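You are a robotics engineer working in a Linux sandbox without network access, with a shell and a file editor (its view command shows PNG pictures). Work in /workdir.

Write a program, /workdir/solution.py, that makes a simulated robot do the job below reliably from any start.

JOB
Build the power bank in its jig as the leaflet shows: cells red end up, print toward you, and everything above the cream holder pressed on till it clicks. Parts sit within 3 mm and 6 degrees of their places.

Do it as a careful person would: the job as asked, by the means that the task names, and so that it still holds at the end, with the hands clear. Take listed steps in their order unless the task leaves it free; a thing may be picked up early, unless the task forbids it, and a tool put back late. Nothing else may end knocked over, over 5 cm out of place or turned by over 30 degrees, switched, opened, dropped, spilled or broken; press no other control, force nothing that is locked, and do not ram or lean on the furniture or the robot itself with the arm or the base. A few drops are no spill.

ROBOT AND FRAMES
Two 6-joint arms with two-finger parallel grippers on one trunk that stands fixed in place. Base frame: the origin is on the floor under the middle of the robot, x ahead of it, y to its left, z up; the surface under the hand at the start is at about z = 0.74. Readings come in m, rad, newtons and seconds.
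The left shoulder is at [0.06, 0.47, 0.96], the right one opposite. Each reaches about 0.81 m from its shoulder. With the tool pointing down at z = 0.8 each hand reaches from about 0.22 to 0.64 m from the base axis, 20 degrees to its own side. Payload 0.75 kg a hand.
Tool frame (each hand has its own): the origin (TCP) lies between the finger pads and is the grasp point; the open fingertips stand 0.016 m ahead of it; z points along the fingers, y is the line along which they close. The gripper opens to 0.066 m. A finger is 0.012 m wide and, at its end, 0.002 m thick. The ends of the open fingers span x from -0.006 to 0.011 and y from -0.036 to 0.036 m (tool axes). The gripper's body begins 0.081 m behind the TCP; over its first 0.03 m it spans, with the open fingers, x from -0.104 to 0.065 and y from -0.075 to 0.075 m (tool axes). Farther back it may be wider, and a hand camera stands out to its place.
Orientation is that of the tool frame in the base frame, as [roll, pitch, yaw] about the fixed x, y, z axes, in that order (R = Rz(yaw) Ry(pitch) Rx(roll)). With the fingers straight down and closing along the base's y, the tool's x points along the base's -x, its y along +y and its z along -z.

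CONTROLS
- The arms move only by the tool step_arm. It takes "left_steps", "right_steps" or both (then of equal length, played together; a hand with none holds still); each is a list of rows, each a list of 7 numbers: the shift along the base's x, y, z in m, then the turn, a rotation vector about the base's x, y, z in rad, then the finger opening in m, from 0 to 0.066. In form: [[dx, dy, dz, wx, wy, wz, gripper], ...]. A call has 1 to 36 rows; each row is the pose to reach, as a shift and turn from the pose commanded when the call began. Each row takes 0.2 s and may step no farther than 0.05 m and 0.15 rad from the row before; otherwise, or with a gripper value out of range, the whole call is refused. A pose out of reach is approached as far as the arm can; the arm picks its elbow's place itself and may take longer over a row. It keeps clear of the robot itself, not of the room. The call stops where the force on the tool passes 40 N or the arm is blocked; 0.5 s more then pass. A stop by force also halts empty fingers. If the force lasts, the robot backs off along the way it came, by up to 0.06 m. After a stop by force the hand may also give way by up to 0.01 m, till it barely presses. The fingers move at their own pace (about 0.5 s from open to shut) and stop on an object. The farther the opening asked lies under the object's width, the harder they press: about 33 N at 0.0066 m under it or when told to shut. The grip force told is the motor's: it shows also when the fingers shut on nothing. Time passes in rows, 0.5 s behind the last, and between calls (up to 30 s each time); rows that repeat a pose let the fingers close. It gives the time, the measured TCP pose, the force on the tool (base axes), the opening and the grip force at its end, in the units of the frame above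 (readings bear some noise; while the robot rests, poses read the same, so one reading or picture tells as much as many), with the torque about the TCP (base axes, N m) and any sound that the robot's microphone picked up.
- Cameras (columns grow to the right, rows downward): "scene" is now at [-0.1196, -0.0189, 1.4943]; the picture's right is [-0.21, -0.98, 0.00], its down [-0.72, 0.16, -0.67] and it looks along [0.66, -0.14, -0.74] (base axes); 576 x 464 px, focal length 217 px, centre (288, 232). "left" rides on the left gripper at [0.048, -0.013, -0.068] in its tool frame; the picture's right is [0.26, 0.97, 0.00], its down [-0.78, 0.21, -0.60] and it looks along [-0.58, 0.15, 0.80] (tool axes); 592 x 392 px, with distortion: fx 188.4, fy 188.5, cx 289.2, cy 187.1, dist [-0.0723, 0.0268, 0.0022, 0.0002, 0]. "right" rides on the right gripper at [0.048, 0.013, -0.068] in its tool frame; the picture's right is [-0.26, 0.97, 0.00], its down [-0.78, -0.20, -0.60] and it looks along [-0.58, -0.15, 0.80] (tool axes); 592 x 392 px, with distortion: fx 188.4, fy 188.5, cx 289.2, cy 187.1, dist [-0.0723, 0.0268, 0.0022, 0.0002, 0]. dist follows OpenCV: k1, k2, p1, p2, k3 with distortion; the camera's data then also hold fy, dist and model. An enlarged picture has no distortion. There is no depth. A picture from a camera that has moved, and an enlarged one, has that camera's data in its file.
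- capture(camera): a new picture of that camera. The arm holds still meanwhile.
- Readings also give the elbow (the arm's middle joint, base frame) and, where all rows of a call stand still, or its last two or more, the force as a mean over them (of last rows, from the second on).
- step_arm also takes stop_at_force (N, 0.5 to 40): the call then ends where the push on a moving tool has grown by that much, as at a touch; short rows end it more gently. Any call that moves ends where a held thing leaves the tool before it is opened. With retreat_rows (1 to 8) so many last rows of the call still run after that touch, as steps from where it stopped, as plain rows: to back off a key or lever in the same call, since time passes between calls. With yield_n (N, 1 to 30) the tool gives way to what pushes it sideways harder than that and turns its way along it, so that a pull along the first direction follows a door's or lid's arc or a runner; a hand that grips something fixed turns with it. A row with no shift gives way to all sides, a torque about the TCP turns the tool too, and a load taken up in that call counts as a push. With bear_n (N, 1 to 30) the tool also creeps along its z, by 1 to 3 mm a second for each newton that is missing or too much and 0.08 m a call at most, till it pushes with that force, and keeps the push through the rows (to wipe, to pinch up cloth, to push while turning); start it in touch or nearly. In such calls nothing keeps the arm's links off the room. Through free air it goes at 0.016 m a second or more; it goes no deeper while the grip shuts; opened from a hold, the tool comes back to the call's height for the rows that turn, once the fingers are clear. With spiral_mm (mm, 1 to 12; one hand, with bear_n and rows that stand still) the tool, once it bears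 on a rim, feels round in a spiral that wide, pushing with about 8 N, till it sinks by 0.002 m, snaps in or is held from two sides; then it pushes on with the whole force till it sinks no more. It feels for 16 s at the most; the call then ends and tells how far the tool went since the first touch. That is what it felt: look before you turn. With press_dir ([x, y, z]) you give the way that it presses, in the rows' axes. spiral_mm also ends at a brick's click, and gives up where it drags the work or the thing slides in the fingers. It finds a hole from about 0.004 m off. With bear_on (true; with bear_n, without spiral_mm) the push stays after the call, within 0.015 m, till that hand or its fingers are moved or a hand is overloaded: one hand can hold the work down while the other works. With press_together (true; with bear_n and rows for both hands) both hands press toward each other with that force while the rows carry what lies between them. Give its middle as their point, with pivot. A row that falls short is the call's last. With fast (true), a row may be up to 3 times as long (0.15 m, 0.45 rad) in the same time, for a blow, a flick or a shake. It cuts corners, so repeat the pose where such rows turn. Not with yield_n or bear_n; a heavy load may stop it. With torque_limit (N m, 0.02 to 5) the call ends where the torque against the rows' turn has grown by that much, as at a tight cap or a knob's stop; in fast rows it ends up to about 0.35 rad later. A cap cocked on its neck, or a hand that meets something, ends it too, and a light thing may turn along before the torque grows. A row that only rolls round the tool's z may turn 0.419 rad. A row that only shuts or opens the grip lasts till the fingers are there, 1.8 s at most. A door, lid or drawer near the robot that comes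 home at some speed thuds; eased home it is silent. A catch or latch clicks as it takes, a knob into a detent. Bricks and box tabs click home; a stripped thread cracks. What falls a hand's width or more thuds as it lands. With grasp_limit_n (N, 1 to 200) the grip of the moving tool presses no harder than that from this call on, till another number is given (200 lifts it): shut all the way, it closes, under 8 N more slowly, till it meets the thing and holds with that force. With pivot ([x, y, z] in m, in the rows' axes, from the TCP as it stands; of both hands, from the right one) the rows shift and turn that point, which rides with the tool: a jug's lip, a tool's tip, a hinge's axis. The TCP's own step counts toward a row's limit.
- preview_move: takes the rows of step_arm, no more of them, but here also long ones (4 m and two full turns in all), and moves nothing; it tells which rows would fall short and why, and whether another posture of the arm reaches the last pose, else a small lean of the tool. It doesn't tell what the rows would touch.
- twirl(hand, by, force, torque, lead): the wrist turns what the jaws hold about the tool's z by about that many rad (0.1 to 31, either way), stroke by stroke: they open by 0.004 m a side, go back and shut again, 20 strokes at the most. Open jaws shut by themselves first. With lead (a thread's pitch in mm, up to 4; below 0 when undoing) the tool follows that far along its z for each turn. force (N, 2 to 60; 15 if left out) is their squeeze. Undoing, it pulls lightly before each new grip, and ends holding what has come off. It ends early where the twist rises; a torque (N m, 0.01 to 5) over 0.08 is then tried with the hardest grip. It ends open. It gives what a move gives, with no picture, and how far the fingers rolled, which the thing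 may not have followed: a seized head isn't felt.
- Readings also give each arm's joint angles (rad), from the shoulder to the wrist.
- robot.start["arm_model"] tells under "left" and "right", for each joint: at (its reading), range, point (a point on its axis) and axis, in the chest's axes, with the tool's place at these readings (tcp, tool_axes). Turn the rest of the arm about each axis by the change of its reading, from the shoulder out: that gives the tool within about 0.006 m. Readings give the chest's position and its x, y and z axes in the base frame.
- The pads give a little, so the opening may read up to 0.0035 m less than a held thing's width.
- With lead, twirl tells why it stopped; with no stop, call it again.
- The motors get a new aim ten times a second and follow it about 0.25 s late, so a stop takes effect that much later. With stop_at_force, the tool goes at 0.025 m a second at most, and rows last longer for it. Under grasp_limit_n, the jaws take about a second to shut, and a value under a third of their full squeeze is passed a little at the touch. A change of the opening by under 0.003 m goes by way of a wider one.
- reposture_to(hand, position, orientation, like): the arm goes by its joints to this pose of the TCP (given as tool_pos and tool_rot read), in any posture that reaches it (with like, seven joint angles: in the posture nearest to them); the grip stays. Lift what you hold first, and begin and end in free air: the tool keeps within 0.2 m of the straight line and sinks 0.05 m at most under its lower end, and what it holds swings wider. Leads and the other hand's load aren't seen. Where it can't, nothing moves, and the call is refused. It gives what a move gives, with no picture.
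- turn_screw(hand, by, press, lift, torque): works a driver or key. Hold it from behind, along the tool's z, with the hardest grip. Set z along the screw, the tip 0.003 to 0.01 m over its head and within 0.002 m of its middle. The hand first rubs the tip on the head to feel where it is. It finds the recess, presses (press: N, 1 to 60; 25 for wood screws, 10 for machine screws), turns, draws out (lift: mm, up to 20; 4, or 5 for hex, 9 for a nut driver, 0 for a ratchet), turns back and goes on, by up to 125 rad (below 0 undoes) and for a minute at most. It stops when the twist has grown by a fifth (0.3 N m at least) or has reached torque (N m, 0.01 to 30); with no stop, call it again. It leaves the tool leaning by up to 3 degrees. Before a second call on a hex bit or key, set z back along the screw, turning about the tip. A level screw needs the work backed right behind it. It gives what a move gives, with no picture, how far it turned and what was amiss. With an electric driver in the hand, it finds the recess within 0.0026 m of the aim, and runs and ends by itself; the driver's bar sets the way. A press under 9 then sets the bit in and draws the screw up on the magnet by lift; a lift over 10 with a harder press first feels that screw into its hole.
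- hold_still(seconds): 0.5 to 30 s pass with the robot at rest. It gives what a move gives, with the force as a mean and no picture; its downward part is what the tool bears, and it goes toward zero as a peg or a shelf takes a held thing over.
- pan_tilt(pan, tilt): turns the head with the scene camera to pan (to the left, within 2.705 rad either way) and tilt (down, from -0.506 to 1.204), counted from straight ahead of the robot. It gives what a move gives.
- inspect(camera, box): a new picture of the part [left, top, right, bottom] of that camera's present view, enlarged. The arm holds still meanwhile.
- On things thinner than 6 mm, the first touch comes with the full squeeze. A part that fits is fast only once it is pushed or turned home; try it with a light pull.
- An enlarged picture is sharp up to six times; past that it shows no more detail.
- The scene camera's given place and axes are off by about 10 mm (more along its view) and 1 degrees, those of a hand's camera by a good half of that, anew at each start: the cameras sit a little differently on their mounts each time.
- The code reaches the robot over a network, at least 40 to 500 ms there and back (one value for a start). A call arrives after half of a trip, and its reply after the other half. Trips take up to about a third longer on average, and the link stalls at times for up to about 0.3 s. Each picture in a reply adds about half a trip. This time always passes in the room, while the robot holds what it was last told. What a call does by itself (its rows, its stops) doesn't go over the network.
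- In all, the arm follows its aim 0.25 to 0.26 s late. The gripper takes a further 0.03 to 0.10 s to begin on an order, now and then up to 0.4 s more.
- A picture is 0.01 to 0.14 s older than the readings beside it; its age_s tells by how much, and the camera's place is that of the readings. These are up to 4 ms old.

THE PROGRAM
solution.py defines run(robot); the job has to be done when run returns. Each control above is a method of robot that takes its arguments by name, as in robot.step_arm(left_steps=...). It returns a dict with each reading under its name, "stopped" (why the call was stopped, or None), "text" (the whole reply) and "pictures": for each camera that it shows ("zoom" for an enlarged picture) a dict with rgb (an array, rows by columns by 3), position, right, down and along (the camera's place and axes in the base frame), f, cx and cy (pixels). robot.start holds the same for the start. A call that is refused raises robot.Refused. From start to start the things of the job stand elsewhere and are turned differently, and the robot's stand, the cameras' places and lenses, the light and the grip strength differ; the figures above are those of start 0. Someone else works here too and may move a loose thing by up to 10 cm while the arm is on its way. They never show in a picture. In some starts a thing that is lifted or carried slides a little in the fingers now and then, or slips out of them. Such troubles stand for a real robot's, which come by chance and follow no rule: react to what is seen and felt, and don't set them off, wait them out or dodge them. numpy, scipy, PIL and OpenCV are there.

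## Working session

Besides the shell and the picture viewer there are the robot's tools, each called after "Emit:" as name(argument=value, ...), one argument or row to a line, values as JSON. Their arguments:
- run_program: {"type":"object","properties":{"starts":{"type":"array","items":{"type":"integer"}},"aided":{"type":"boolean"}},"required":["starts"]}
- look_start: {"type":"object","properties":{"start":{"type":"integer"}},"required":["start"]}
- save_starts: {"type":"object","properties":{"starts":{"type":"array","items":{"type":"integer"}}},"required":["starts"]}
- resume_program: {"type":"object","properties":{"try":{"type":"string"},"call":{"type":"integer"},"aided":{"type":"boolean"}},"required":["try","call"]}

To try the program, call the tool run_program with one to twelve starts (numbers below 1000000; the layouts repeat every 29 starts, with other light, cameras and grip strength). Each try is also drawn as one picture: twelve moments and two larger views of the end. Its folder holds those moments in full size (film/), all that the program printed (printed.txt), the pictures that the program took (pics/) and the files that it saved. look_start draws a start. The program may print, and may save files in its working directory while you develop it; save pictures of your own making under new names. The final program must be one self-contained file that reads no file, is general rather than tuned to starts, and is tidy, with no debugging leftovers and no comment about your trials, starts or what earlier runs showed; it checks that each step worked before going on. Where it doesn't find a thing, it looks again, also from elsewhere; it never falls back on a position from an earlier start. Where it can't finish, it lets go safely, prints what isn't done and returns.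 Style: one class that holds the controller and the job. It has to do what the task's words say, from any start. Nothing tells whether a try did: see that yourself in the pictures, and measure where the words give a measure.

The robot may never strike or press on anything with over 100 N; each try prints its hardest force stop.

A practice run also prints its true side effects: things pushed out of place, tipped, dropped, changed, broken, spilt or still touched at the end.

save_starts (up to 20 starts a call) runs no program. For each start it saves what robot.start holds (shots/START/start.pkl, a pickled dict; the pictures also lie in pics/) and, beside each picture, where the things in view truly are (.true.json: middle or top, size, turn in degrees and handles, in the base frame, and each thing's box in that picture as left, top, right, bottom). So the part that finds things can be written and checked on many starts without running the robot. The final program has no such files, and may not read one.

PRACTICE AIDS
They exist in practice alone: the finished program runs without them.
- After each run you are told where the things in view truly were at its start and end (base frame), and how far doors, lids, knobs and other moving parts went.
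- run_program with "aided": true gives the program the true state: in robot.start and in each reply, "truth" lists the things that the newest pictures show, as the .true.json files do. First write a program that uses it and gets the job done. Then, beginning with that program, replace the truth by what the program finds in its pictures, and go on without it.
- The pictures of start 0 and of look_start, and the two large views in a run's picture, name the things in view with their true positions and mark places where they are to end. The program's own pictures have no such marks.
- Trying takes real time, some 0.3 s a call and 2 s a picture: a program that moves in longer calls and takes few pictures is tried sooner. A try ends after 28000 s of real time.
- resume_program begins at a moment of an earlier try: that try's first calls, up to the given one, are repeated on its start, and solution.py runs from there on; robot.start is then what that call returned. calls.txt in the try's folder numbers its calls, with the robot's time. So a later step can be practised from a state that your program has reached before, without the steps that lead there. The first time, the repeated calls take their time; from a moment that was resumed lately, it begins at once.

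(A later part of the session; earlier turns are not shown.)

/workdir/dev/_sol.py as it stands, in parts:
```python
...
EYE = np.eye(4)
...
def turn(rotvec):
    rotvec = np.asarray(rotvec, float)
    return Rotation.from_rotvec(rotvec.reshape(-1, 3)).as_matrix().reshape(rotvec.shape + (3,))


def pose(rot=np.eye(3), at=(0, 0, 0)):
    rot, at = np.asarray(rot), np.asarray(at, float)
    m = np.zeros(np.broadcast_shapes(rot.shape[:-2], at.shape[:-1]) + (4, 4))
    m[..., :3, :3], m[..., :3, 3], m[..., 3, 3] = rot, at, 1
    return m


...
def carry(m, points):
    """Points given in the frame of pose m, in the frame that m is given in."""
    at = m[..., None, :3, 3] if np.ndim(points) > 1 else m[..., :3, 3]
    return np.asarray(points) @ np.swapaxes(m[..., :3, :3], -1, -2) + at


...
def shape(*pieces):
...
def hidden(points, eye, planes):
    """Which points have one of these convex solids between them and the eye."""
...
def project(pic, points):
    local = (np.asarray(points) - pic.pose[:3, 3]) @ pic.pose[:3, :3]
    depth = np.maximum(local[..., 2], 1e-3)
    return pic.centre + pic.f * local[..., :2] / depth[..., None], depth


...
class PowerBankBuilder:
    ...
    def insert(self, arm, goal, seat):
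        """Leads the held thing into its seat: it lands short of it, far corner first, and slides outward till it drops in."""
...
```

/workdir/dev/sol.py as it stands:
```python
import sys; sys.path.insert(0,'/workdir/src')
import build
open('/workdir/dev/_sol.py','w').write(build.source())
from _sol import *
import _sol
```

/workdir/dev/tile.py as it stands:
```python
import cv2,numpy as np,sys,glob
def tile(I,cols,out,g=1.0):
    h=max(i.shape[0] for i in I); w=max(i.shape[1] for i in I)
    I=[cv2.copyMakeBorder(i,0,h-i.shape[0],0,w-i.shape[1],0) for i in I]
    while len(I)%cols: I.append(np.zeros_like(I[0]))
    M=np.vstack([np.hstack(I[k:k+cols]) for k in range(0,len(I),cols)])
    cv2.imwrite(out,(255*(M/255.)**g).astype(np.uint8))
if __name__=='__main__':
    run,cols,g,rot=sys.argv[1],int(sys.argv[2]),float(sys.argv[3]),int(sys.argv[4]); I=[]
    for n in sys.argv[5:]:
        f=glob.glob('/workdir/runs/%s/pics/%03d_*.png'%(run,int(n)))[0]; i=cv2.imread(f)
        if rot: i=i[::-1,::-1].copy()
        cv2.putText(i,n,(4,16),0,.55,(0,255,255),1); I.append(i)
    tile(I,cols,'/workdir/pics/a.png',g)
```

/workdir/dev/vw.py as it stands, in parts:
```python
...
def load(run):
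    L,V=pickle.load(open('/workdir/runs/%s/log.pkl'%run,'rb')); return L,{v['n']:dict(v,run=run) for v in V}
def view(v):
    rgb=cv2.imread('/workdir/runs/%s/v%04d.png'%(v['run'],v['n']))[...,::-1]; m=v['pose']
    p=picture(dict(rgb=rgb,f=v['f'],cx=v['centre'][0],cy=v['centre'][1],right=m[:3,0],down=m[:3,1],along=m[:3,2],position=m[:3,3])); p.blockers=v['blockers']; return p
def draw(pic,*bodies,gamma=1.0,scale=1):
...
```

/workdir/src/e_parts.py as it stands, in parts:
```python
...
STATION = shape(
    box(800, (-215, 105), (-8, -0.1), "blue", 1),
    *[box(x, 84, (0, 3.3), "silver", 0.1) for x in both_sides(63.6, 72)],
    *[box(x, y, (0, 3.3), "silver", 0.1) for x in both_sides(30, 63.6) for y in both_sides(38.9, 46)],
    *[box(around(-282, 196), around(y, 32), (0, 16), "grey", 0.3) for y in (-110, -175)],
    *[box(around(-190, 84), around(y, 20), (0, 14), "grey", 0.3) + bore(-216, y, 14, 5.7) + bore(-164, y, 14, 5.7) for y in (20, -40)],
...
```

Emit:
run_program(
  starts=[0,1,2,3,4,5,6,7,8,9],
  aided=true,
)

```text
start 0: the program ran to its end; ended at 91 s after 67 calls; force stops 0; side effects: none; picture: runs/025_start0/film.png
truly, at the start (base frame, m): teal battery cell middle [0.448, 0.295, 0.78], turned 90.0 degrees; teal battery cell middle [0.448, 0.243, 0.78], turned 130.0 degrees; teal battery cell middle [0.448, 0.191, 0.78], turned 170.0 degrees; teal battery cell middle [0.374, 0.163, 0.772], turned 9.0 degrees; teal battery cell middle [0.546, 0.315, 0.78], turned -15.0 degrees; teal battery cell middle [0.513, 0.243, 0.78], turned -70.0 degrees; teal battery cell middle [0.513, 0.191, 0.78], turned -30.0 degrees; teal battery cell middle [0.513, 0.139, 0.78], turned 10.0 degrees; cream cell holder middle [0.653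, 0.305, 0.762], turned 123.0 degrees; red contact rail middle [0.599, 0.088, 0.76], turned -146.0 degrees; red contact rail middle [0.41, 0.046, 0.754], turned 97.0 degrees; green charge board middle [0.5, 0.022, 0.76], turned -90.0 degrees; white charge display middle [0.501, -0.138, 0.756], turned 88.0 degrees; grey case shell middle [0.594, -0.244, 0.792], turned 44.0 degrees; black case lid middle [0.376, -0.318, 0.755], turned 83.0 degrees; orange button cap middle [0.453, -0.2, 0.755], turned -141.0 degrees
truly, at the end (base frame, m): teal battery cell middle [0.448, 0.295, 0.78], turned 90.0 degrees; teal battery cell middle [0.448, 0.243, 0.78], turned 130.0 degrees; teal battery cell middle [0.448, 0.191, 0.78], turned 170.0 degrees; teal battery cell middle [0.374, 0.163, 0.772], turned 9.0 degrees; teal battery cell middle [0.546, 0.315, 0.78], turned -15.0 degrees; teal battery cell middle [0.513, 0.243, 0.78], turned -70.0 degrees; teal battery cell middle [0.513, 0.191, 0.78], turned -30.0 degrees; teal battery cell middle [0.513, 0.139, 0.78], turned 10.0 degrees; cream cell holder middle [0.653, 0.305, 0.762], turned 123.0 degrees; red contact rail middle [0.599, 0.088, 0.76], turned -146.0 degrees; red contact rail middle [0.41, 0.046, 0.754], turned 97.0 degrees; green charge board middle [0.5, 0.022, 0.76], turned -89.0 degrees; white charge display middle [0.501, -0.138, 0.756], turned 88.0 degrees; grey case shell middle [0.659, -0.305, 0.792], turned 37.0 degrees; black case lid middle [0.376, -0.318, 0.755], turned 83.0 degrees; orange button cap middle [0.453, -0.2, 0.755], turned -141.0 degrees
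0.71 [-0.048 -0.625 -0.748]
right 0.96 8 0.52
left 0.96 8 0.56
calls 67 pics 33 real 72 s cpu 6

start 1: the program ran to its end; ended at 103 s after 67 calls; force stops 0; side effects: none; picture: runs/025_start1/film.png
truly, at the start (base frame, m): teal battery cell middle [0.415, 0.4, 0.772], turned -140.0 degrees; teal battery cell middle [0.448, 0.243, 0.78], turned 130.0 degrees; teal battery cell middle [0.448, 0.191, 0.78], turned 170.0 degrees; teal battery cell middle [0.417, -0.076, 0.78], turned -45.0 degrees; teal battery cell middle [0.527, 0.346, 0.772], turned 31.0 degrees; teal battery cell middle [0.513, 0.243, 0.78], turned -70.0 degrees; teal battery cell middle [0.513, 0.191, 0.78], turned -30.0 degrees; teal battery cell middle [0.553, 0.113, 0.78], turned 40.0 degrees; cream cell holder middle [0.65, 0.296, 0.763], turned -165.0 degrees; red contact rail middle [0.376, 0.223, 0.75], turned 45.0 degrees; red contact rail middle [0.535, 0.025, 0.754], turned -108.0 degrees; green charge board middle [0.407, -0.142, 0.759], turned 176.0 degrees; white charge display middle [0.692, -0.215, 0.756], turned -153.0 degrees; grey case shell middle [0.524, -0.305, 0.792], turned 53.0 degrees; black case lid middle [0.638, -0.45, 0.759], turned -14.0 degrees; orange button cap middle [0.394, -0.314, 0.747], turned 145.0 degrees
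truly, at the end (base frame, m): teal battery cell middle [0.415, 0.4, 0.772], turned -140.0 degrees; teal battery cell middle [0.448, 0.243, 0.78], turned 130.0 degrees; teal battery cell middle [0.448, 0.191, 0.78], turned 170.0 degrees; teal battery cell middle [0.417, -0.076, 0.78], turned -45.0 degrees; teal battery cell middle [0.527, 0.346, 0.772], turned 31.0 degrees; teal battery cell middle [0.513, 0.243, 0.78], turned -70.0 degrees; teal battery cell middle [0.513, 0.191, 0.78], turned -30.0 degrees; teal battery cell middle [0.553, 0.113, 0.78], turned 40.0 degrees; cream cell holder middle [0.65, 0.296, 0.763], turned -165.0 degrees; red contact rail middle [0.376, 0.223, 0.75], turned 45.0 degrees; red contact rail middle [0.535, 0.025, 0.754], turned -108.0 degrees; green charge board middle [0.407, -0.142, 0.759], turned 176.0 degrees; white charge display middle [0.692, -0.215, 0.756], turned -153.0 degrees; grey case shell middle [0.524, -0.305, 0.792], turned 53.0 degrees; black case lid middle [0.638, -0.45, 0.759], turned -14.0 degrees; orange button cap middle [0.394, -0.314, 0.747], turned 145.0 degrees
0.71 [-0.069 -0.625 -0.748]
right 0.95 8 0.63
left 0.88 8 0.49
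calls 67 pics 33 real 77 s cpu 7

start 2: the program ran to its end; ended at 108 s after 67 calls; force stops 0; side effects: none; picture: runs/025_start2/film.png
truly, at the start (base frame, m): teal battery cell middle [0.338, 0.352, 0.772], turned -177.0 degrees; teal battery cell middle [0.448, 0.243, 0.78], turned 130.0 degrees; teal battery cell middle [0.305, 0.192, 0.772], turned -135.0 degrees; teal battery cell middle [0.351, 0.022, 0.772], turned -81.0 degrees; teal battery cell middle [0.534, 0.376, 0.749], turned -180.0 degrees; teal battery cell middle [0.513, 0.243, 0.78], turned -70.0 degrees; teal battery cell middle [0.513, 0.191, 0.78], turned -30.0 degrees; teal battery cell middle [0.545, 0.142, 0.78], turned -145.0 degrees; cream cell holder middle [0.608, 0.27, 0.763], turned -90.0 degrees; red contact rail middle [0.552, 0.225, 0.754], turned -93.0 degrees; red contact rail middle [0.68, 0.13, 0.754], turned 118.0 degrees; green charge board middle [0.388, -0.068, 0.752], turned -97.0 degrees; white charge display middle [0.509, -0.052, 0.756], turned -120.0 degrees; grey case shell middle [0.579, -0.209, 0.792], turned 39.0 degrees; black case lid middle [0.654, -0.368, 0.759], turned 8.0 degrees; white dust plug middle [0.424, -0.273, 0.758], turned 38.0 degrees
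truly, at the end (base frame, m): teal battery cell middle [0.338, 0.352, 0.772], turned -177.0 degrees; teal battery cell middle [0.448, 0.243, 0.78], turned 130.0 degrees; teal battery cell middle [0.305, 0.192, 0.772], turned -135.0 degrees; teal battery cell middle [0.351, 0.022, 0.772], turned -81.0 degrees; teal battery cell middle [0.534, 0.376, 0.749], turned -180.0 degrees; teal battery cell middle [0.513, 0.243, 0.78], turned -70.0 degrees; teal battery cell middle [0.513, 0.191, 0.78], turned -30.0 degrees; teal battery cell middle [0.545, 0.142, 0.78], turned -145.0 degrees; cream cell holder middle [0.608, 0.27, 0.763], turned -90.0 degrees; red contact rail middle [0.552, 0.225, 0.754], turned -93.0 degrees; red contact rail middle [0.68, 0.13, 0.754], turned 118.0 degrees; green charge board middle [0.388, -0.068, 0.752], turned -97.0 degrees; white charge display middle [0.509, -0.052, 0.756], turned -120.0 degrees; grey case shell middle [0.579, -0.209, 0.792], turned 39.0 degrees; black case lid middle [0.654, -0.368, 0.759], turned 8.0 degrees; white dust plug middle [0.424, -0.273, 0.758], turned 38.0 degrees
0.71 [-0.055 -0.627 -0.748]
right 0.95 8 0.54
left 0.83 8 0.55
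calls 67 pics 33 real 77 s cpu 7

start 3: the program ran to its end; ended at 104 s after 67 calls; force stops 0; side effects: none; picture: runs/025_start3/film.png
truly, at the start (base frame, m): teal battery cell middle [0.491, 0.349, 0.772], turned 113.0 degrees; teal battery cell middle [0.448, 0.243, 0.78], turned 130.0 degrees; teal battery cell middle [0.385, 0.272, 0.772], turned 67.0 degrees; teal battery cell middle [0.362, 0.106, 0.772], turned -93.0 degrees; teal battery cell middle [0.549, 0.263, 0.78], turned 97.0 degrees; teal battery cell middle [0.513, 0.243, 0.78], turned -70.0 degrees; teal battery cell middle [0.513, 0.191, 0.78], turned -30.0 degrees; teal battery cell middle [0.534, 0.093, 0.78], turned -49.0 degrees; cream cell holder middle [0.608, 0.27, 0.763], turned -90.0 degrees; red contact rail middle [0.706, -0.143, 0.754], turned -73.0 degrees; red contact rail middle [0.513, -0.003, 0.754], turned 99.0 degrees; green charge board middle [0.384, -0.081, 0.753], turned -179.0 degrees; white charge display middle [0.535, -0.376, 0.756], turned 94.0 degrees; grey case shell middle [0.546, -0.214, 0.792], turned 28.0 degrees; black case lid middle [0.533, -0.494, 0.756], turned -89.0 degrees; orange button cap middle [0.377, -0.17, 0.747], turned -121.0 degrees
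truly, at the end (base frame, m): teal battery cell middle [0.491, 0.349, 0.772], turned 113.0 degrees; teal battery cell middle [0.448, 0.243, 0.78], turned 130.0 degrees; teal battery cell middle [0.385, 0.272, 0.772], turned 67.0 degrees; teal battery cell middle [0.362, 0.106, 0.772], turned -93.0 degrees; teal battery cell middle [0.549, 0.263, 0.78], turned 97.0 degrees; teal battery cell middle [0.513, 0.243, 0.78], turned -70.0 degrees; teal battery cell middle [0.513, 0.191, 0.78], turned -30.0 degrees; teal battery cell middle [0.534, 0.093, 0.78], turned -49.0 degrees; cream cell holder middle [0.608, 0.27, 0.763], turned -90.0 degrees; red contact rail middle [0.706, -0.143, 0.754], turned -73.0 degrees; red contact rail middle [0.513, -0.003, 0.754], turned 99.0 degrees; green charge board middle [0.384, -0.081, 0.753], turned -179.0 degrees; white charge display middle [0.535, -0.376, 0.756], turned 94.0 degrees; grey case shell middle [0.546, -0.214, 0.792], turned 28.0 degrees; black case lid middle [0.533, -0.494, 0.756], turned -89.0 degrees; orange button cap middle [0.377, -0.17, 0.747], turned -121.0 degrees
0.7 [-0.067 -0.622 -0.748]
right 0.96 8 0.57
left 0.93 8 0.49
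calls 67 pics 33 real 76 s cpu 7

start 4: the program ran to its end; ended at 109 s after 67 calls; force stops 0; side effects: none; picture: runs/025_start4/film.png
truly, at the start (base frame, m): teal battery cell middle [0.458, 0.326, 0.78], turned -139.0 degrees; teal battery cell middle [0.448, 0.243, 0.78], turned 130.0 degrees; teal battery cell middle [0.448, 0.191, 0.78], turned 170.0 degrees; teal battery cell middle [0.332, 0.131, 0.772], turned 120.0 degrees; teal battery cell middle [0.546, 0.315, 0.78], turned -75.0 degrees; teal battery cell middle [0.701, 0.275, 0.78], turned 11.0 degrees; teal battery cell middle [0.513, 0.191, 0.78], turned -30.0 degrees; teal battery cell middle [0.559, 0.136, 0.78], turned -28.0 degrees; cream cell holder middle [0.608, 0.27, 0.763], turned -90.0 degrees; red contact rail middle [0.511, 0.002, 0.754], turned 75.0 degrees; red contact rail middle [0.549, -0.014, 0.754], turned 90.0 degrees; green charge board middle [0.364, -0.071, 0.752], turned -98.0 degrees; white charge display middle [0.35, -0.263, 0.748], turned -1.0 degrees; grey case shell middle [0.583, -0.23, 0.792], turned -77.0 degrees; black case lid middle [0.495, -0.388, 0.759], turned -46.0 degrees; white dust plug middle [0.524, -0.113, 0.758], turned -32.0 degrees
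truly, at the end (base frame, m): teal battery cell middle [0.458, 0.326, 0.78], turned -139.0 degrees; teal battery cell middle [0.448, 0.243, 0.78], turned 130.0 degrees; teal battery cell middle [0.448, 0.191, 0.78], turned 170.0 degrees; teal battery cell middle [0.332, 0.131, 0.772], turned 120.0 degrees; teal battery cell middle [0.546, 0.315, 0.78], turned -75.0 degrees; teal battery cell middle [0.701, 0.275, 0.78], turned 11.0 degrees; teal battery cell middle [0.513, 0.191, 0.78], turned -30.0 degrees; teal battery cell middle [0.559, 0.136, 0.78], turned -28.0 degrees; cream cell holder middle [0.608, 0.27, 0.763], turned -90.0 degrees; red contact rail middle [0.511, 0.002, 0.754], turned 75.0 degrees; red contact rail middle [0.549, -0.014, 0.754], turned 90.0 degrees; green charge board middle [0.364, -0.071, 0.752], turned -98.0 degrees; white charge display middle [0.35, -0.263, 0.748], turned -1.0 degrees; grey case shell middle [0.583, -0.23, 0.792], turned -77.0 degrees; black case lid middle [0.495, -0.388, 0.759], turned -46.0 degrees; white dust plug middle [0.524, -0.113, 0.758], turned -32.0 degrees
0.71 [-0.058 -0.62  -0.748]
right 0.94 8 0.71
left 0.92 8 0.56
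calls 67 pics 33 real 82 s cpu 7

start 5: the program ran to its end; ended at 91 s after 67 calls; force stops 0; side effects: none; picture: runs/025_start5/film.png
truly, at the start (base frame, m): teal battery cell middle [0.474, 0.35, 0.772], turned 130.0 degrees; teal battery cell middle [0.448, 0.243, 0.78], turned 130.0 degrees; teal battery cell middle [0.448, 0.191, 0.78], turned 170.0 degrees; teal battery cell middle [0.362, 0.122, 0.772], turned 93.0 degrees; teal battery cell middle [0.513, 0.295, 0.78], turned -110.0 degrees; teal battery cell middle [0.678, 0.276, 0.78], turned 30.0 degrees; teal battery cell middle [0.549, 0.155, 0.78], turned 148.0 degrees; teal battery cell middle [0.513, 0.139, 0.78], turned 10.0 degrees; cream cell holder middle [0.608, 0.27, 0.763], turned -90.0 degrees; red contact rail middle [0.723, 0.193, 0.754], turned 144.0 degrees; red contact rail middle [0.352, 0.176, 0.75], turned 152.0 degrees; green charge board middle [0.523, -0.039, 0.761], turned -2.0 degrees; white charge display middle [0.362, -0.379, 0.748], turned 66.0 degrees; grey case shell middle [0.556, -0.252, 0.792], turned -1.0 degrees; black case lid middle [0.671, -0.427, 0.759], turned -10.0 degrees; orange button cap middle [0.337, -0.078, 0.747], turned 68.0 degrees
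truly, at the end (base frame, m): teal battery cell middle [0.474, 0.35, 0.772], turned 130.0 degrees; teal battery cell middle [0.448, 0.243, 0.78], turned 130.0 degrees; teal battery cell middle [0.448, 0.191, 0.78], turned 170.0 degrees; teal battery cell middle [0.362, 0.122, 0.772], turned 93.0 degrees; teal battery cell middle [0.513, 0.295, 0.78], turned -110.0 degrees; teal battery cell middle [0.678, 0.276, 0.78], turned 30.0 degrees; teal battery cell middle [0.549, 0.155, 0.78], turned 148.0 degrees; teal battery cell middle [0.513, 0.139, 0.78], turned 10.0 degrees; cream cell holder middle [0.608, 0.27, 0.763], turned -90.0 degrees; red contact rail middle [0.723, 0.193, 0.754], turned 144.0 degrees; red contact rail middle [0.352, 0.176, 0.75], turned 152.0 degrees; green charge board middle [0.523, -0.039, 0.761], turned -2.0 degrees; white charge display middle [0.362, -0.379, 0.748], turned 66.0 degrees; grey case shell middle [0.556, -0.252, 0.792], turned -1.0 degrees; black case lid middle [0.671, -0.427, 0.759], turned -10.0 degrees; orange button cap middle [0.337, -0.078, 0.747], turned 68.0 degrees
0.7 [-0.061 -0.623 -0.748]
right 0.93 8 0.67
left 0.88 8 0.64
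calls 67 pics 33 real 72 s cpu 7

start 6: the program ran to its end; ended at 99 s after 67 calls; force stops 0; side effects: none; picture: runs/025_start6/film.png
truly, at the start (base frame, m): teal battery cell middle [0.582, 0.378, 0.772], turned 7.0 degrees; teal battery cell middle [0.448, 0.243, 0.78], turned 130.0 degrees; teal battery cell middle [0.448, 0.191, 0.78], turned 170.0 degrees; teal battery cell middle [0.329, 0.13, 0.772], turned -180.0 degrees; teal battery cell middle [0.694, 0.284, 0.78], turned 103.0 degrees; teal battery cell middle [0.513, 0.243, 0.78], turned -70.0 degrees; teal battery cell middle [0.513, 0.191, 0.78], turned -30.0 degrees; teal battery cell middle [0.556, 0.123, 0.78], turned -125.0 degrees; cream cell holder middle [0.608, 0.27, 0.763], turned -90.0 degrees; red contact rail middle [0.509, -0.099, 0.754], turned -68.0 degrees; red contact rail middle [0.616, 0.032, 0.754], turned 9.0 degrees; green charge board middle [0.375, 0.034, 0.752], turned 101.0 degrees; white charge display middle [0.517, -0.23, 0.756], turned -14.0 degrees; grey case shell middle [0.636, -0.186, 0.792], turned -173.0 degrees; black case lid middle [0.49, -0.493, 0.757], turned -62.0 degrees; orange button cap middle [0.302, -0.177, 0.747], turned 102.0 degrees
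truly, at the end (base frame, m): teal battery cell middle [0.582, 0.378, 0.772], turned 7.0 degrees; teal battery cell middle [0.448, 0.243, 0.78], turned 130.0 degrees; teal battery cell middle [0.448, 0.191, 0.78], turned 170.0 degrees; teal battery cell middle [0.329, 0.13, 0.772], turned -180.0 degrees; teal battery cell middle [0.694, 0.284, 0.78], turned 103.0 degrees; teal battery cell middle [0.513, 0.243, 0.78], turned -70.0 degrees; teal battery cell middle [0.513, 0.191, 0.78], turned -30.0 degrees; teal battery cell middle [0.556, 0.123, 0.78], turned -125.0 degrees; cream cell holder middle [0.608, 0.27, 0.763], turned -90.0 degrees; red contact rail middle [0.509, -0.099, 0.754], turned -68.0 degrees; red contact rail middle [0.616, 0.032, 0.754], turned 9.0 degrees; green charge board middle [0.375, 0.034, 0.752], turned 101.0 degrees; white charge display middle [0.517, -0.23, 0.756], turned -14.0 degrees; grey case shell middle [0.636, -0.186, 0.792], turned -173.0 degrees; black case lid middle [0.49, -0.493, 0.757], turned -62.0 degrees; orange button cap middle [0.302, -0.177, 0.747], turned 102.0 degrees
0.72 [-0.071 -0.62  -0.748]
right 0.97 8 0.56
left 0.83 8 0.49
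calls 67 pics 33 real 76 s cpu 7

start 7: the program ran to its end; ended at 92 s after 67 calls; force stops 0; side effects: none; picture: runs/025_start7/film.png
truly, at the start (base frame, m): teal battery cell middle [0.411, 0.348, 0.772], turned -6.0 degrees; teal battery cell middle [0.448, 0.243, 0.78], turned 130.0 degrees; teal battery cell middle [0.448, 0.191, 0.78], turned 170.0 degrees; teal battery cell middle [0.396, 0.124, 0.772], turned 116.0 degrees; teal battery cell middle [0.513, 0.295, 0.78], turned -110.0 degrees; teal battery cell middle [0.675, 0.261, 0.78], turned 55.0 degrees; teal battery cell middle [0.513, 0.191, 0.78], turned -30.0 degrees; teal battery cell middle [0.513, 0.139, 0.78], turned 10.0 degrees; cream cell holder middle [0.608, 0.27, 0.763], turned -90.0 degrees; red contact rail middle [0.416, 0.043, 0.754], turned 72.0 degrees; red contact rail middle [0.597, 0.36, 0.75], turned -9.0 degrees; green charge board middle [0.498, 0.017, 0.76], turned -90.0 degrees; white charge display middle [0.524, -0.144, 0.756], turned 14.0 degrees; grey case shell middle [0.628, -0.235, 0.792], turned -90.0 degrees; black case lid middle [0.48, -0.345, 0.759], turned 155.0 degrees; orange button cap middle [0.505, -0.104, 0.755], turned 153.0 degrees
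truly, at the end (base frame, m): teal battery cell middle [0.411, 0.348, 0.772], turned -6.0 degrees; teal battery cell middle [0.448, 0.243, 0.78], turned 130.0 degrees; teal battery cell middle [0.448, 0.191, 0.78], turned 170.0 degrees; teal battery cell middle [0.396, 0.124, 0.772], turned 116.0 degrees; teal battery cell middle [0.513, 0.295, 0.78], turned -110.0 degrees; teal battery cell middle [0.675, 0.261, 0.78], turned 55.0 degrees; teal battery cell middle [0.513, 0.191, 0.78], turned -30.0 degrees; teal battery cell middle [0.513, 0.139, 0.78], turned 10.0 degrees; cream cell holder middle [0.608, 0.27, 0.763], turned -90.0 degrees; red contact rail middle [0.416, 0.043, 0.754], turned 72.0 degrees; red contact rail middle [0.597, 0.36, 0.75], turned -9.0 degrees; green charge board middle [0.498, 0.017, 0.76], turned -90.0 degrees; white charge display middle [0.524, -0.144, 0.756], turned 14.0 degrees; grey case shell middle [0.628, -0.235, 0.792], turned -90.0 degrees; black case lid middle [0.48, -0.345, 0.759], turned 155.0 degrees; orange button cap middle [0.505, -0.104, 0.755], turned 153.0 degrees
0.72 [-0.055 -0.623 -0.748]
right 0.95 8 0.86
left 0.9 8 0.5
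calls 67 pics 33 real 74 s cpu 7

start 8: the program ran to its end; ended at 110 s after 67 calls; force stops 0; side effects: none; picture: runs/025_start8/film.png
truly, at the start (base frame, m): teal battery cell middle [0.462, 0.325, 0.78], turned -146.0 degrees; teal battery cell middle [0.375, 0.272, 0.749], turned 90.0 degrees; teal battery cell middle [0.358, 0.191, 0.772], turned 56.0 degrees; teal battery cell middle [0.388, 0.123, 0.772], turned 136.0 degrees; teal battery cell middle [0.672, 0.295, 0.78], turned -104.0 degrees; teal battery cell middle [0.513, 0.243, 0.78], turned -70.0 degrees; teal battery cell middle [0.669, 0.171, 0.78], turned 128.0 degrees; teal battery cell middle [0.513, 0.139, 0.78], turned 10.0 degrees; cream cell holder middle [0.608, 0.27, 0.763], turned -90.0 degrees; red contact rail middle [0.37, 0.03, 0.75], turned 102.0 degrees; red contact rail middle [0.513, 0.051, 0.754], turned -72.0 degrees; green charge board middle [0.387, -0.092, 0.751], turned -70.0 degrees; white charge display middle [0.603, -0.284, 0.756], turned 105.0 degrees; grey case shell middle [0.371, -0.269, 0.788], turned -84.0 degrees; black case lid middle [0.547, -0.496, 0.756], turned 132.0 degrees; white dust plug middle [0.303, -0.404, 0.75], turned 76.0 degrees
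truly, at the end (base frame, m): teal battery cell middle [0.462, 0.325, 0.78], turned -146.0 degrees; teal battery cell middle [0.375, 0.272, 0.749], turned 90.0 degrees; teal battery cell middle [0.358, 0.191, 0.772], turned 56.0 degrees; teal battery cell middle [0.388, 0.123, 0.772], turned 136.0 degrees; teal battery cell middle [0.672, 0.295, 0.78], turned -104.0 degrees; teal battery cell middle [0.513, 0.243, 0.78], turned -70.0 degrees; teal battery cell middle [0.669, 0.171, 0.78], turned 128.0 degrees; teal battery cell middle [0.513, 0.139, 0.78], turned 10.0 degrees; cream cell holder middle [0.608, 0.27, 0.763], turned -90.0 degrees; red contact rail middle [0.37, 0.03, 0.75], turned 102.0 degrees; red contact rail middle [0.513, 0.051, 0.754], turned -72.0 degrees; green charge board middle [0.387, -0.092, 0.751], turned -70.0 degrees; white charge display middle [0.603, -0.284, 0.756], turned 105.0 degrees; grey case shell middle [0.371, -0.269, 0.788], turned -84.0 degrees; black case lid middle [0.547, -0.496, 0.756], turned 132.0 degrees; white dust plug middle [0.303, -0.404, 0.75], turned 76.0 degrees
0.67 [-0.064 -0.613 -0.748]
right 0.94 8 0.65
left 0.93 8 0.5
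calls 67 pics 33 real 79 s cpu 7

start 9: the program ran to its end; ended at 108 s after 67 calls; force stops 0; side effects: none; picture: runs/025_start9/film.png
truly, at the start (base frame, m): teal battery cell middle [0.425, 0.482, 0.772], turned -153.0 degrees; teal battery cell middle [0.448, 0.343, 0.78], turned 130.0 degrees; teal battery cell middle [0.312, 0.25, 0.772], turned -66.0 degrees; teal battery cell middle [0.284, 0.134, 0.772], turned -3.0 degrees; teal battery cell middle [0.593, 0.485, 0.749], turned -176.0 degrees; teal battery cell middle [0.554, 0.37, 0.78], turned -101.0 degrees; teal battery cell middle [0.562, 0.248, 0.78], turned -6.0 degrees; teal battery cell middle [0.548, 0.213, 0.78], turned -95.0 degrees; cream cell holder middle [0.693, 0.417, 0.756], turned -115.0 degrees; red contact rail middle [0.487, 0.465, 0.756], turned 81.0 degrees; red contact rail middle [0.656, 0.287, 0.754], turned -178.0 degrees; green charge board middle [0.355, 0.115, 0.752], turned 77.0 degrees; white charge display middle [0.706, 0.207, 0.756], turned 87.0 degrees; grey case shell middle [0.552, -0.144, 0.792], turned -37.0 degrees; black case lid middle [0.55, -0.4, 0.756], turned 13.0 degrees; orange button cap middle [0.452, -0.053, 0.755], turned -84.0 degrees
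truly, at the end (base frame, m): teal battery cell middle [0.425, 0.482, 0.772], turned -153.0 degrees; teal battery cell middle [0.448, 0.343, 0.78], turned 130.0 degrees; teal battery cell middle [0.312, 0.25, 0.772], turned -66.0 degrees; teal battery cell middle [0.284, 0.134, 0.772], turned -3.0 degrees; teal battery cell middle [0.593, 0.485, 0.749], turned -176.0 degrees; teal battery cell middle [0.554, 0.37, 0.78], turned -101.0 degrees; teal battery cell middle [0.562, 0.248, 0.78], turned -6.0 degrees; teal battery cell middle [0.548, 0.213, 0.78], turned -95.0 degrees; cream cell holder middle [0.693, 0.417, 0.756], turned -115.0 degrees; red contact rail middle [0.487, 0.465, 0.756], turned 81.0 degrees; red contact rail middle [0.656, 0.287, 0.754], turned -178.0 degrees; green charge board middle [0.355, 0.115, 0.752], turned 77.0 degrees; white charge display middle [0.706, 0.207, 0.756], turned 87.0 degrees; grey case shell middle [0.552, -0.144, 0.792], turned -37.0 degrees; black case lid middle [0.55, -0.4, 0.756], turned 13.0 degrees; orange button cap middle [0.452, -0.053, 0.755], turned -84.0 degrees
0.74 [ 0.04  -0.608 -0.748]
right 0.94 8 0.75
left 0.93 8 0.75
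calls 67 pics 33 real 80 s cpu 7
```

```bash
cd /workdir/dev; export OMP_NUM_THREADS=1; nproc; cat > /tmp/t.py <<'EOF'
import sys; sys.path.insert(0,'/workdir/dev')
from vw import *
run=sys.argv[1]
L,V=load(run); ns=sorted(V)[-11:]; print([(n,V[n]['arm'],round(V[n]['f'])) for n in ns])
ims=[cv2.resize(draw(view(V[n]),(STATION,EYE)),(576,400)) if 0 else cv2.copyMakeBorder(view(V[n]).rgb[...,::-1],0,464-view(V[n]).rgb.shape[0],0,592-view(V[n]).rgb.shape[1],0) for n in ns]
cv2.imwrite('/workdir/pics/a.png',np.vstack([np.hstack(ims[:3]),np.hstack(ims[3:6])[:392],np.hstack(ims[7:10])[:392]]))
e=[e for e in L if e.get('n')==ns[1] and 'truth' in e][0]; print(e['truth'][0], len(e['truth']))
EOF
python3 /tmp/t.py 025_start2
```

```text
1
[(47, None, 1040), (48, None, 999), (49, None, 962), (51, 'right', 397), (53, 'right', 390), (55, 'right', 402), (57, 'right', 358), (60, 'left', 404), (62, 'left', 374), (64, 'left', 328), (66, 'left', 352)]
{'name': 'teal battery cell', 'centre': [0.338, 0.352, 0.772], 'size': [0.018, 0.018, 0.065], 'yaw': -177.0, 'tilt': 0, 'foot_top_z': [0.74, 0.805]} 16
```

View /workdir/pics/a.png

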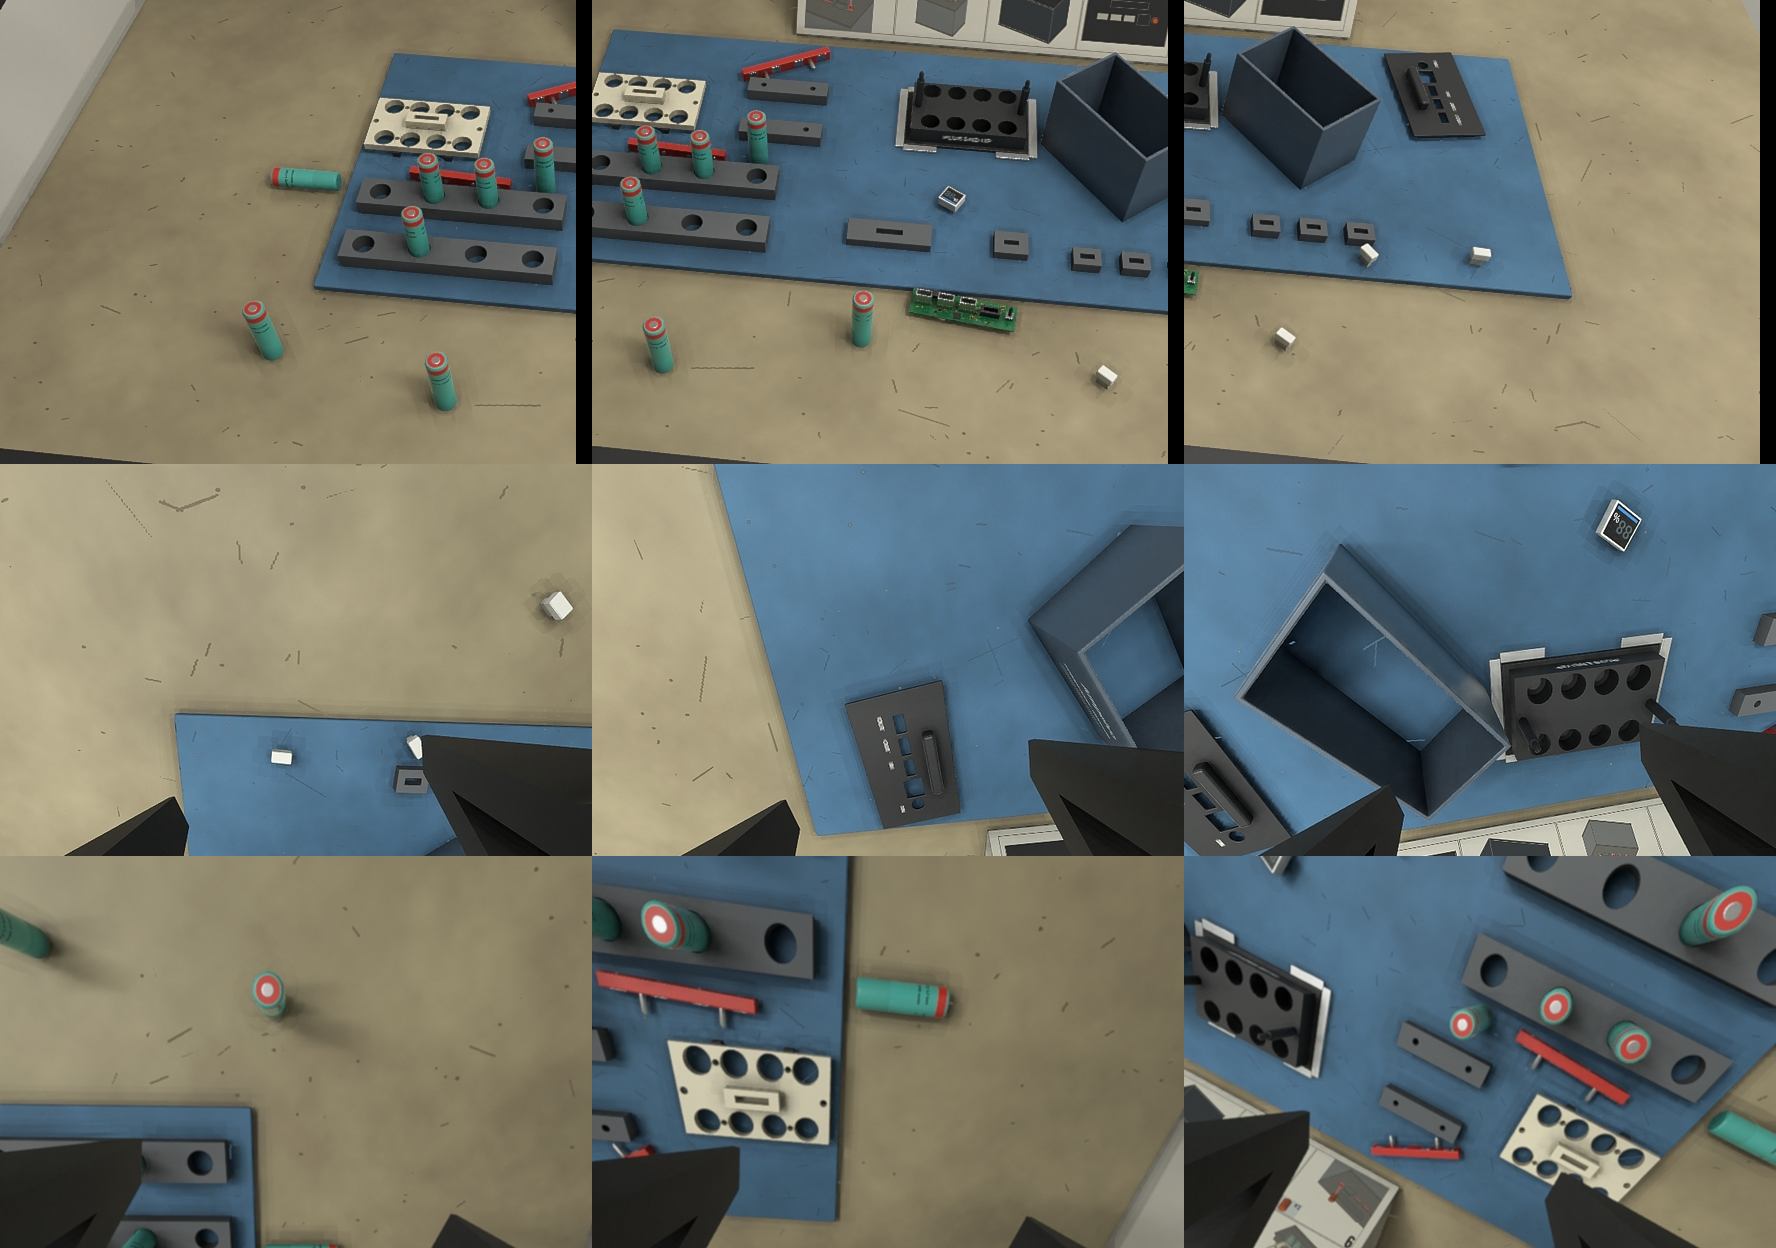

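```bash
cd /workdir/dev; export OMP_NUM_THREADS=1; cat > sv.py <<'EOF'
from vw import *
NAMES={'teal battery cell':'cell','cream cell holder':'holder','red contact rail':'rail','green charge board':'board','white charge display':'display','grey case shell':'shell','black case lid':'lid','orange button cap':'button','white dust plug':'plug'}
def truths(run,upto=10**9):
    """true things in the base frame, as first told"""
    L,V=load(run); T=[]
    for e in L:
        for t in e.get('truth',[]) if e['n']<=upto else []:
            if t['name'] in NAMES and not any(o['name']==t['name'] and np.linalg.norm(np.subtract(o['centre'],t['centre']))<.004 for o in T): T.append(dict(t,n=e['n']))
    return T
def to_station(run):
    y=0.035 if run.endswith('start9') else -0.065
    return pose(turn(Z*np.pi/2),(y,-0.6225,-0.748))
EOF
cat > /tmp/t.py <<'EOF'
import sys; sys.path.insert(0,'/workdir/dev')
from sv import *
rows=[]
for kind,half in (('shell',.09),('display',.02),('plug',.02),('board',.06),('lid',.08),('rail',.06)):
    row=[]
    for s in range(10):
        run='025_start%d'%s; L,V=load(run); T=[t for t in truths(run) if NAMES[t['name']]==kind]; c=carry(to_station(run),T[0]['centre']); best=None
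        for n in sorted(V)[-11:]:
            v=V[n]; p=Record(pose=v['pose'],f=v['f'],centre=v['centre']); px,d=project(p,c); r=half*v['f']/d
            if (px>r*.6).all() and (px<2*v['centre']-r*.6).all() and not hidden(c[None],v['pose'][:3,3],v['blockers'])[0] and (kind!='shell' or v['arm'] is None) and (best is None or r>best[0]): best=(r,px,n)
        if best is None: row.append(np.zeros((180,180,3),np.uint8)); continue
        r,px,n=best; im=cv2.imread('/workdir/runs/%s/v%04d.png'%(run,n)); k=90/r
        row.append(cv2.warpAffine(im,np.array([[k,0,90-k*px[0]],[0,k,90-k*px[1]]]),(180,180),flags=cv2.INTER_CUBIC))
        cv2.putText(row[-1],'%d %.0f t%d'%(s,T[0]['yaw'],T[0]['tilt']),(2,12),0,.45,(0,255,255))
    rows.append(np.hstack(row))
cv2.imwrite('/workdir/pics/a.png',np.vstack(rows))
for s in range(10): print(s,[(NAMES[t['name']],t['tilt'],round(t['foot_top_z'][0]-.748,3)) for t in truths('025_start%d'%s) if t['tilt'] or t['foot_top_z'][0] not in (.74,.748)], len(truths('025_start%d'%s)))
EOF
python3 /tmp/t.py
```

```text
Traceback (most recent call last):
  File "/tmp/t.py", line 7, in <module>
    run='025_start%d'%s; L,V=load(run); T=[t for t in truths(run) if NAMES[t['name']]==kind]; c=carry(to_station(run),T[0]['centre']); best=None
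                                                                                                                      ~^^^
IndexError: list index out of range
```

View /workdir/pics/a.png

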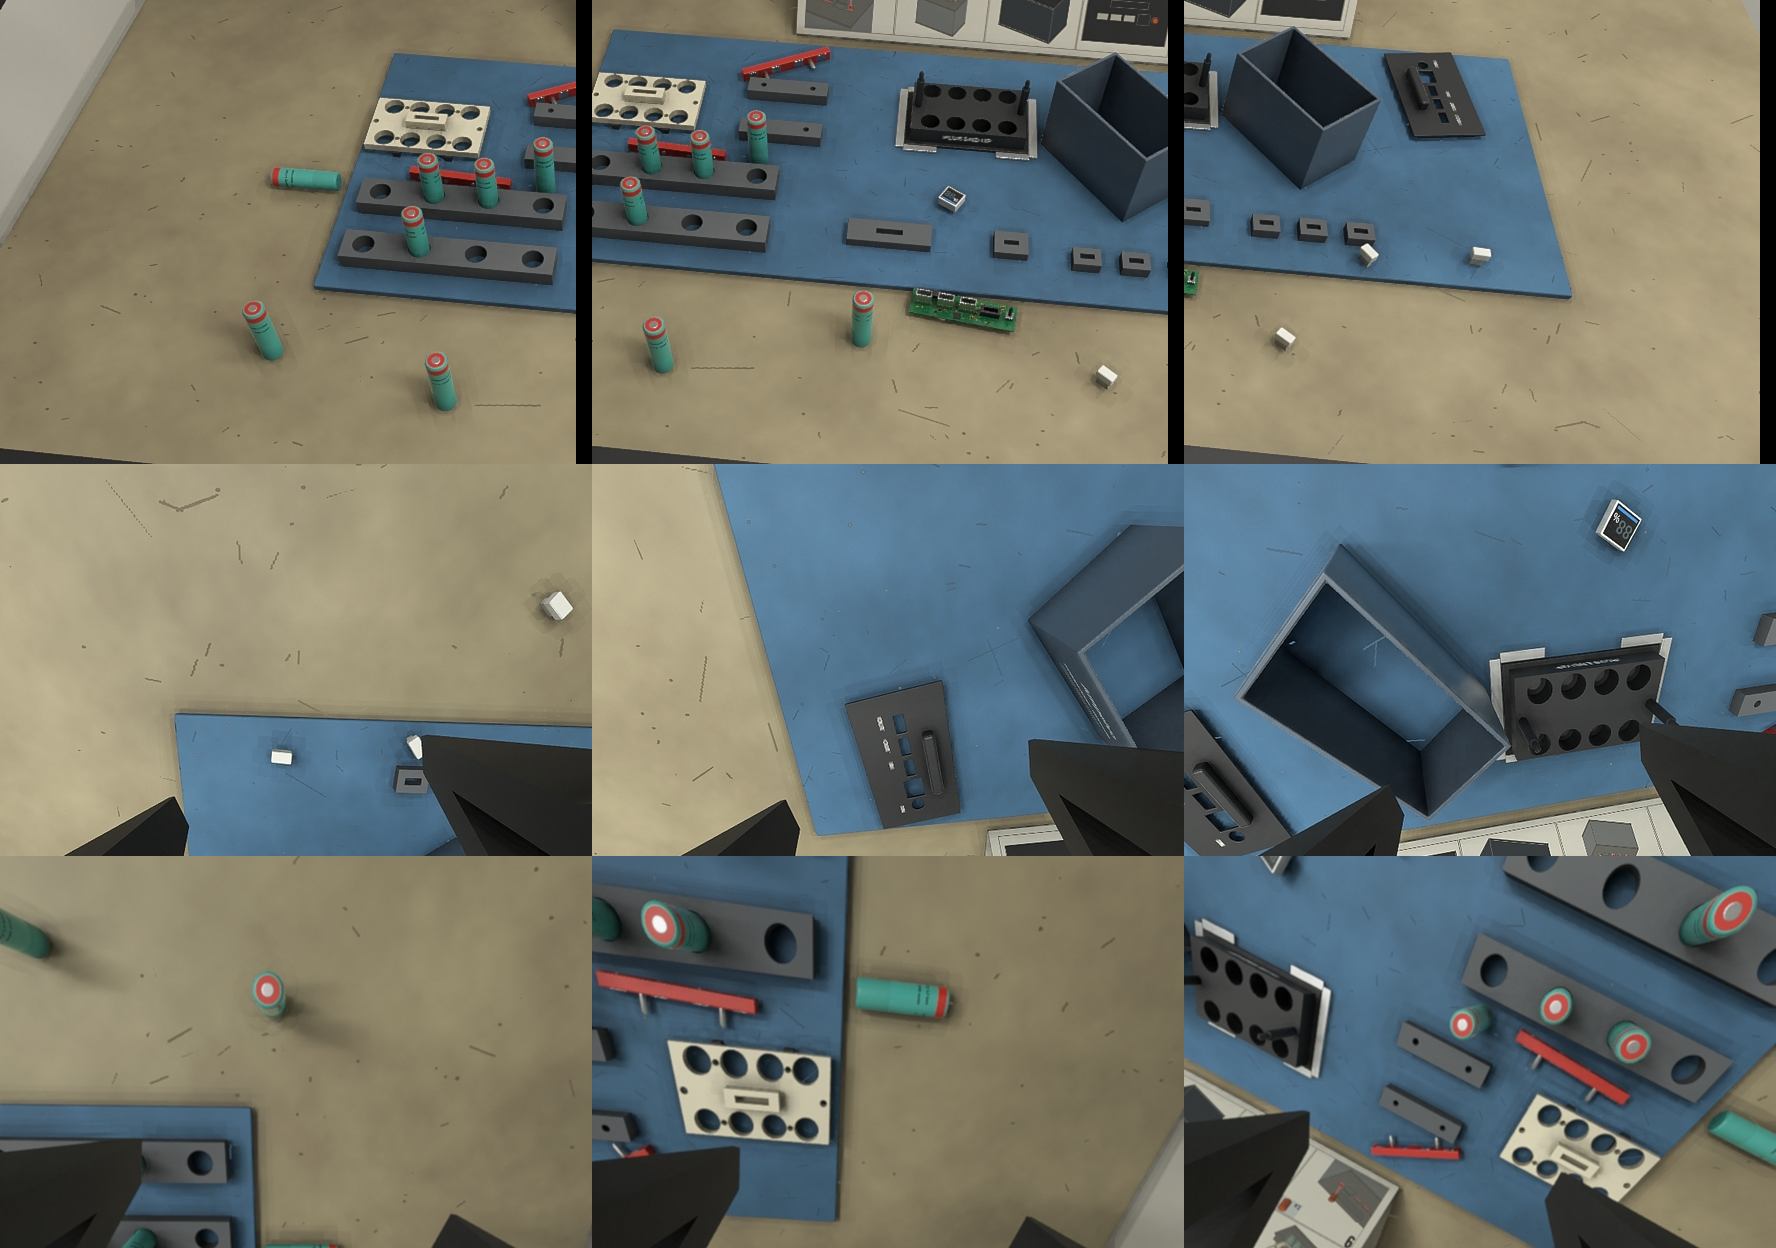

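```bash
cd /workdir/dev; export OMP_NUM_THREADS=1; rm -f ../pics/a.png; sed -i "s/; c=carry(to_station(run),T\[0\]\['centre'\]); best=None/ or [dict(centre=[9,9,9])]; c=carry(to_station(run),T[0]['centre']); best=None/" /tmp/t.py; python3 /tmp/t.py
```

```text
0 [('holder', 9, 0.0), ('rail', 0, 0.002), ('rail', 90, 0.0), ('lid', 6, -0.009)] 17
1 [('holder', 6, 0.0), ('rail', 90, 0.0), ('board', 30, -0.006)] 16
2 [('cell', 90, -0.012), ('holder', 0, 0.007), ('rail', 90, 0.0), ('rail', 90, 0.0)] 17
3 [('holder', 0, 0.007), ('rail', 90, 0.0), ('rail', 90, 0.0), ('board', 2, -0.009), ('lid', 5, -0.008)] 16
4 [('holder', 0, 0.007), ('rail', 90, 0.0), ('rail', 90, 0.0)] 17
5 [('holder', 0, 0.007), ('rail', 90, 0.0), ('board', 3, -0.002), ('display', 180, -0.008)] 16
6 [('holder', 0, 0.007), ('rail', 90, 0.0), ('rail', 90, 0.0), ('lid', 5, -0.009)] 16
7 [('holder', 0, 0.007), ('rail', 90, 0.0)] 16
8 [('cell', 90, -0.01), ('holder', 0, 0.007), ('rail', 90, 0.0), ('board', 30, -0.014), ('shell', 6, -0.008), ('lid', 5, -0.009)] 17
9 [('cell', 90, -0.011), ('rail', 174, -0.008), ('rail', 90, 0.0), ('lid', 6, -0.009)] 16
```

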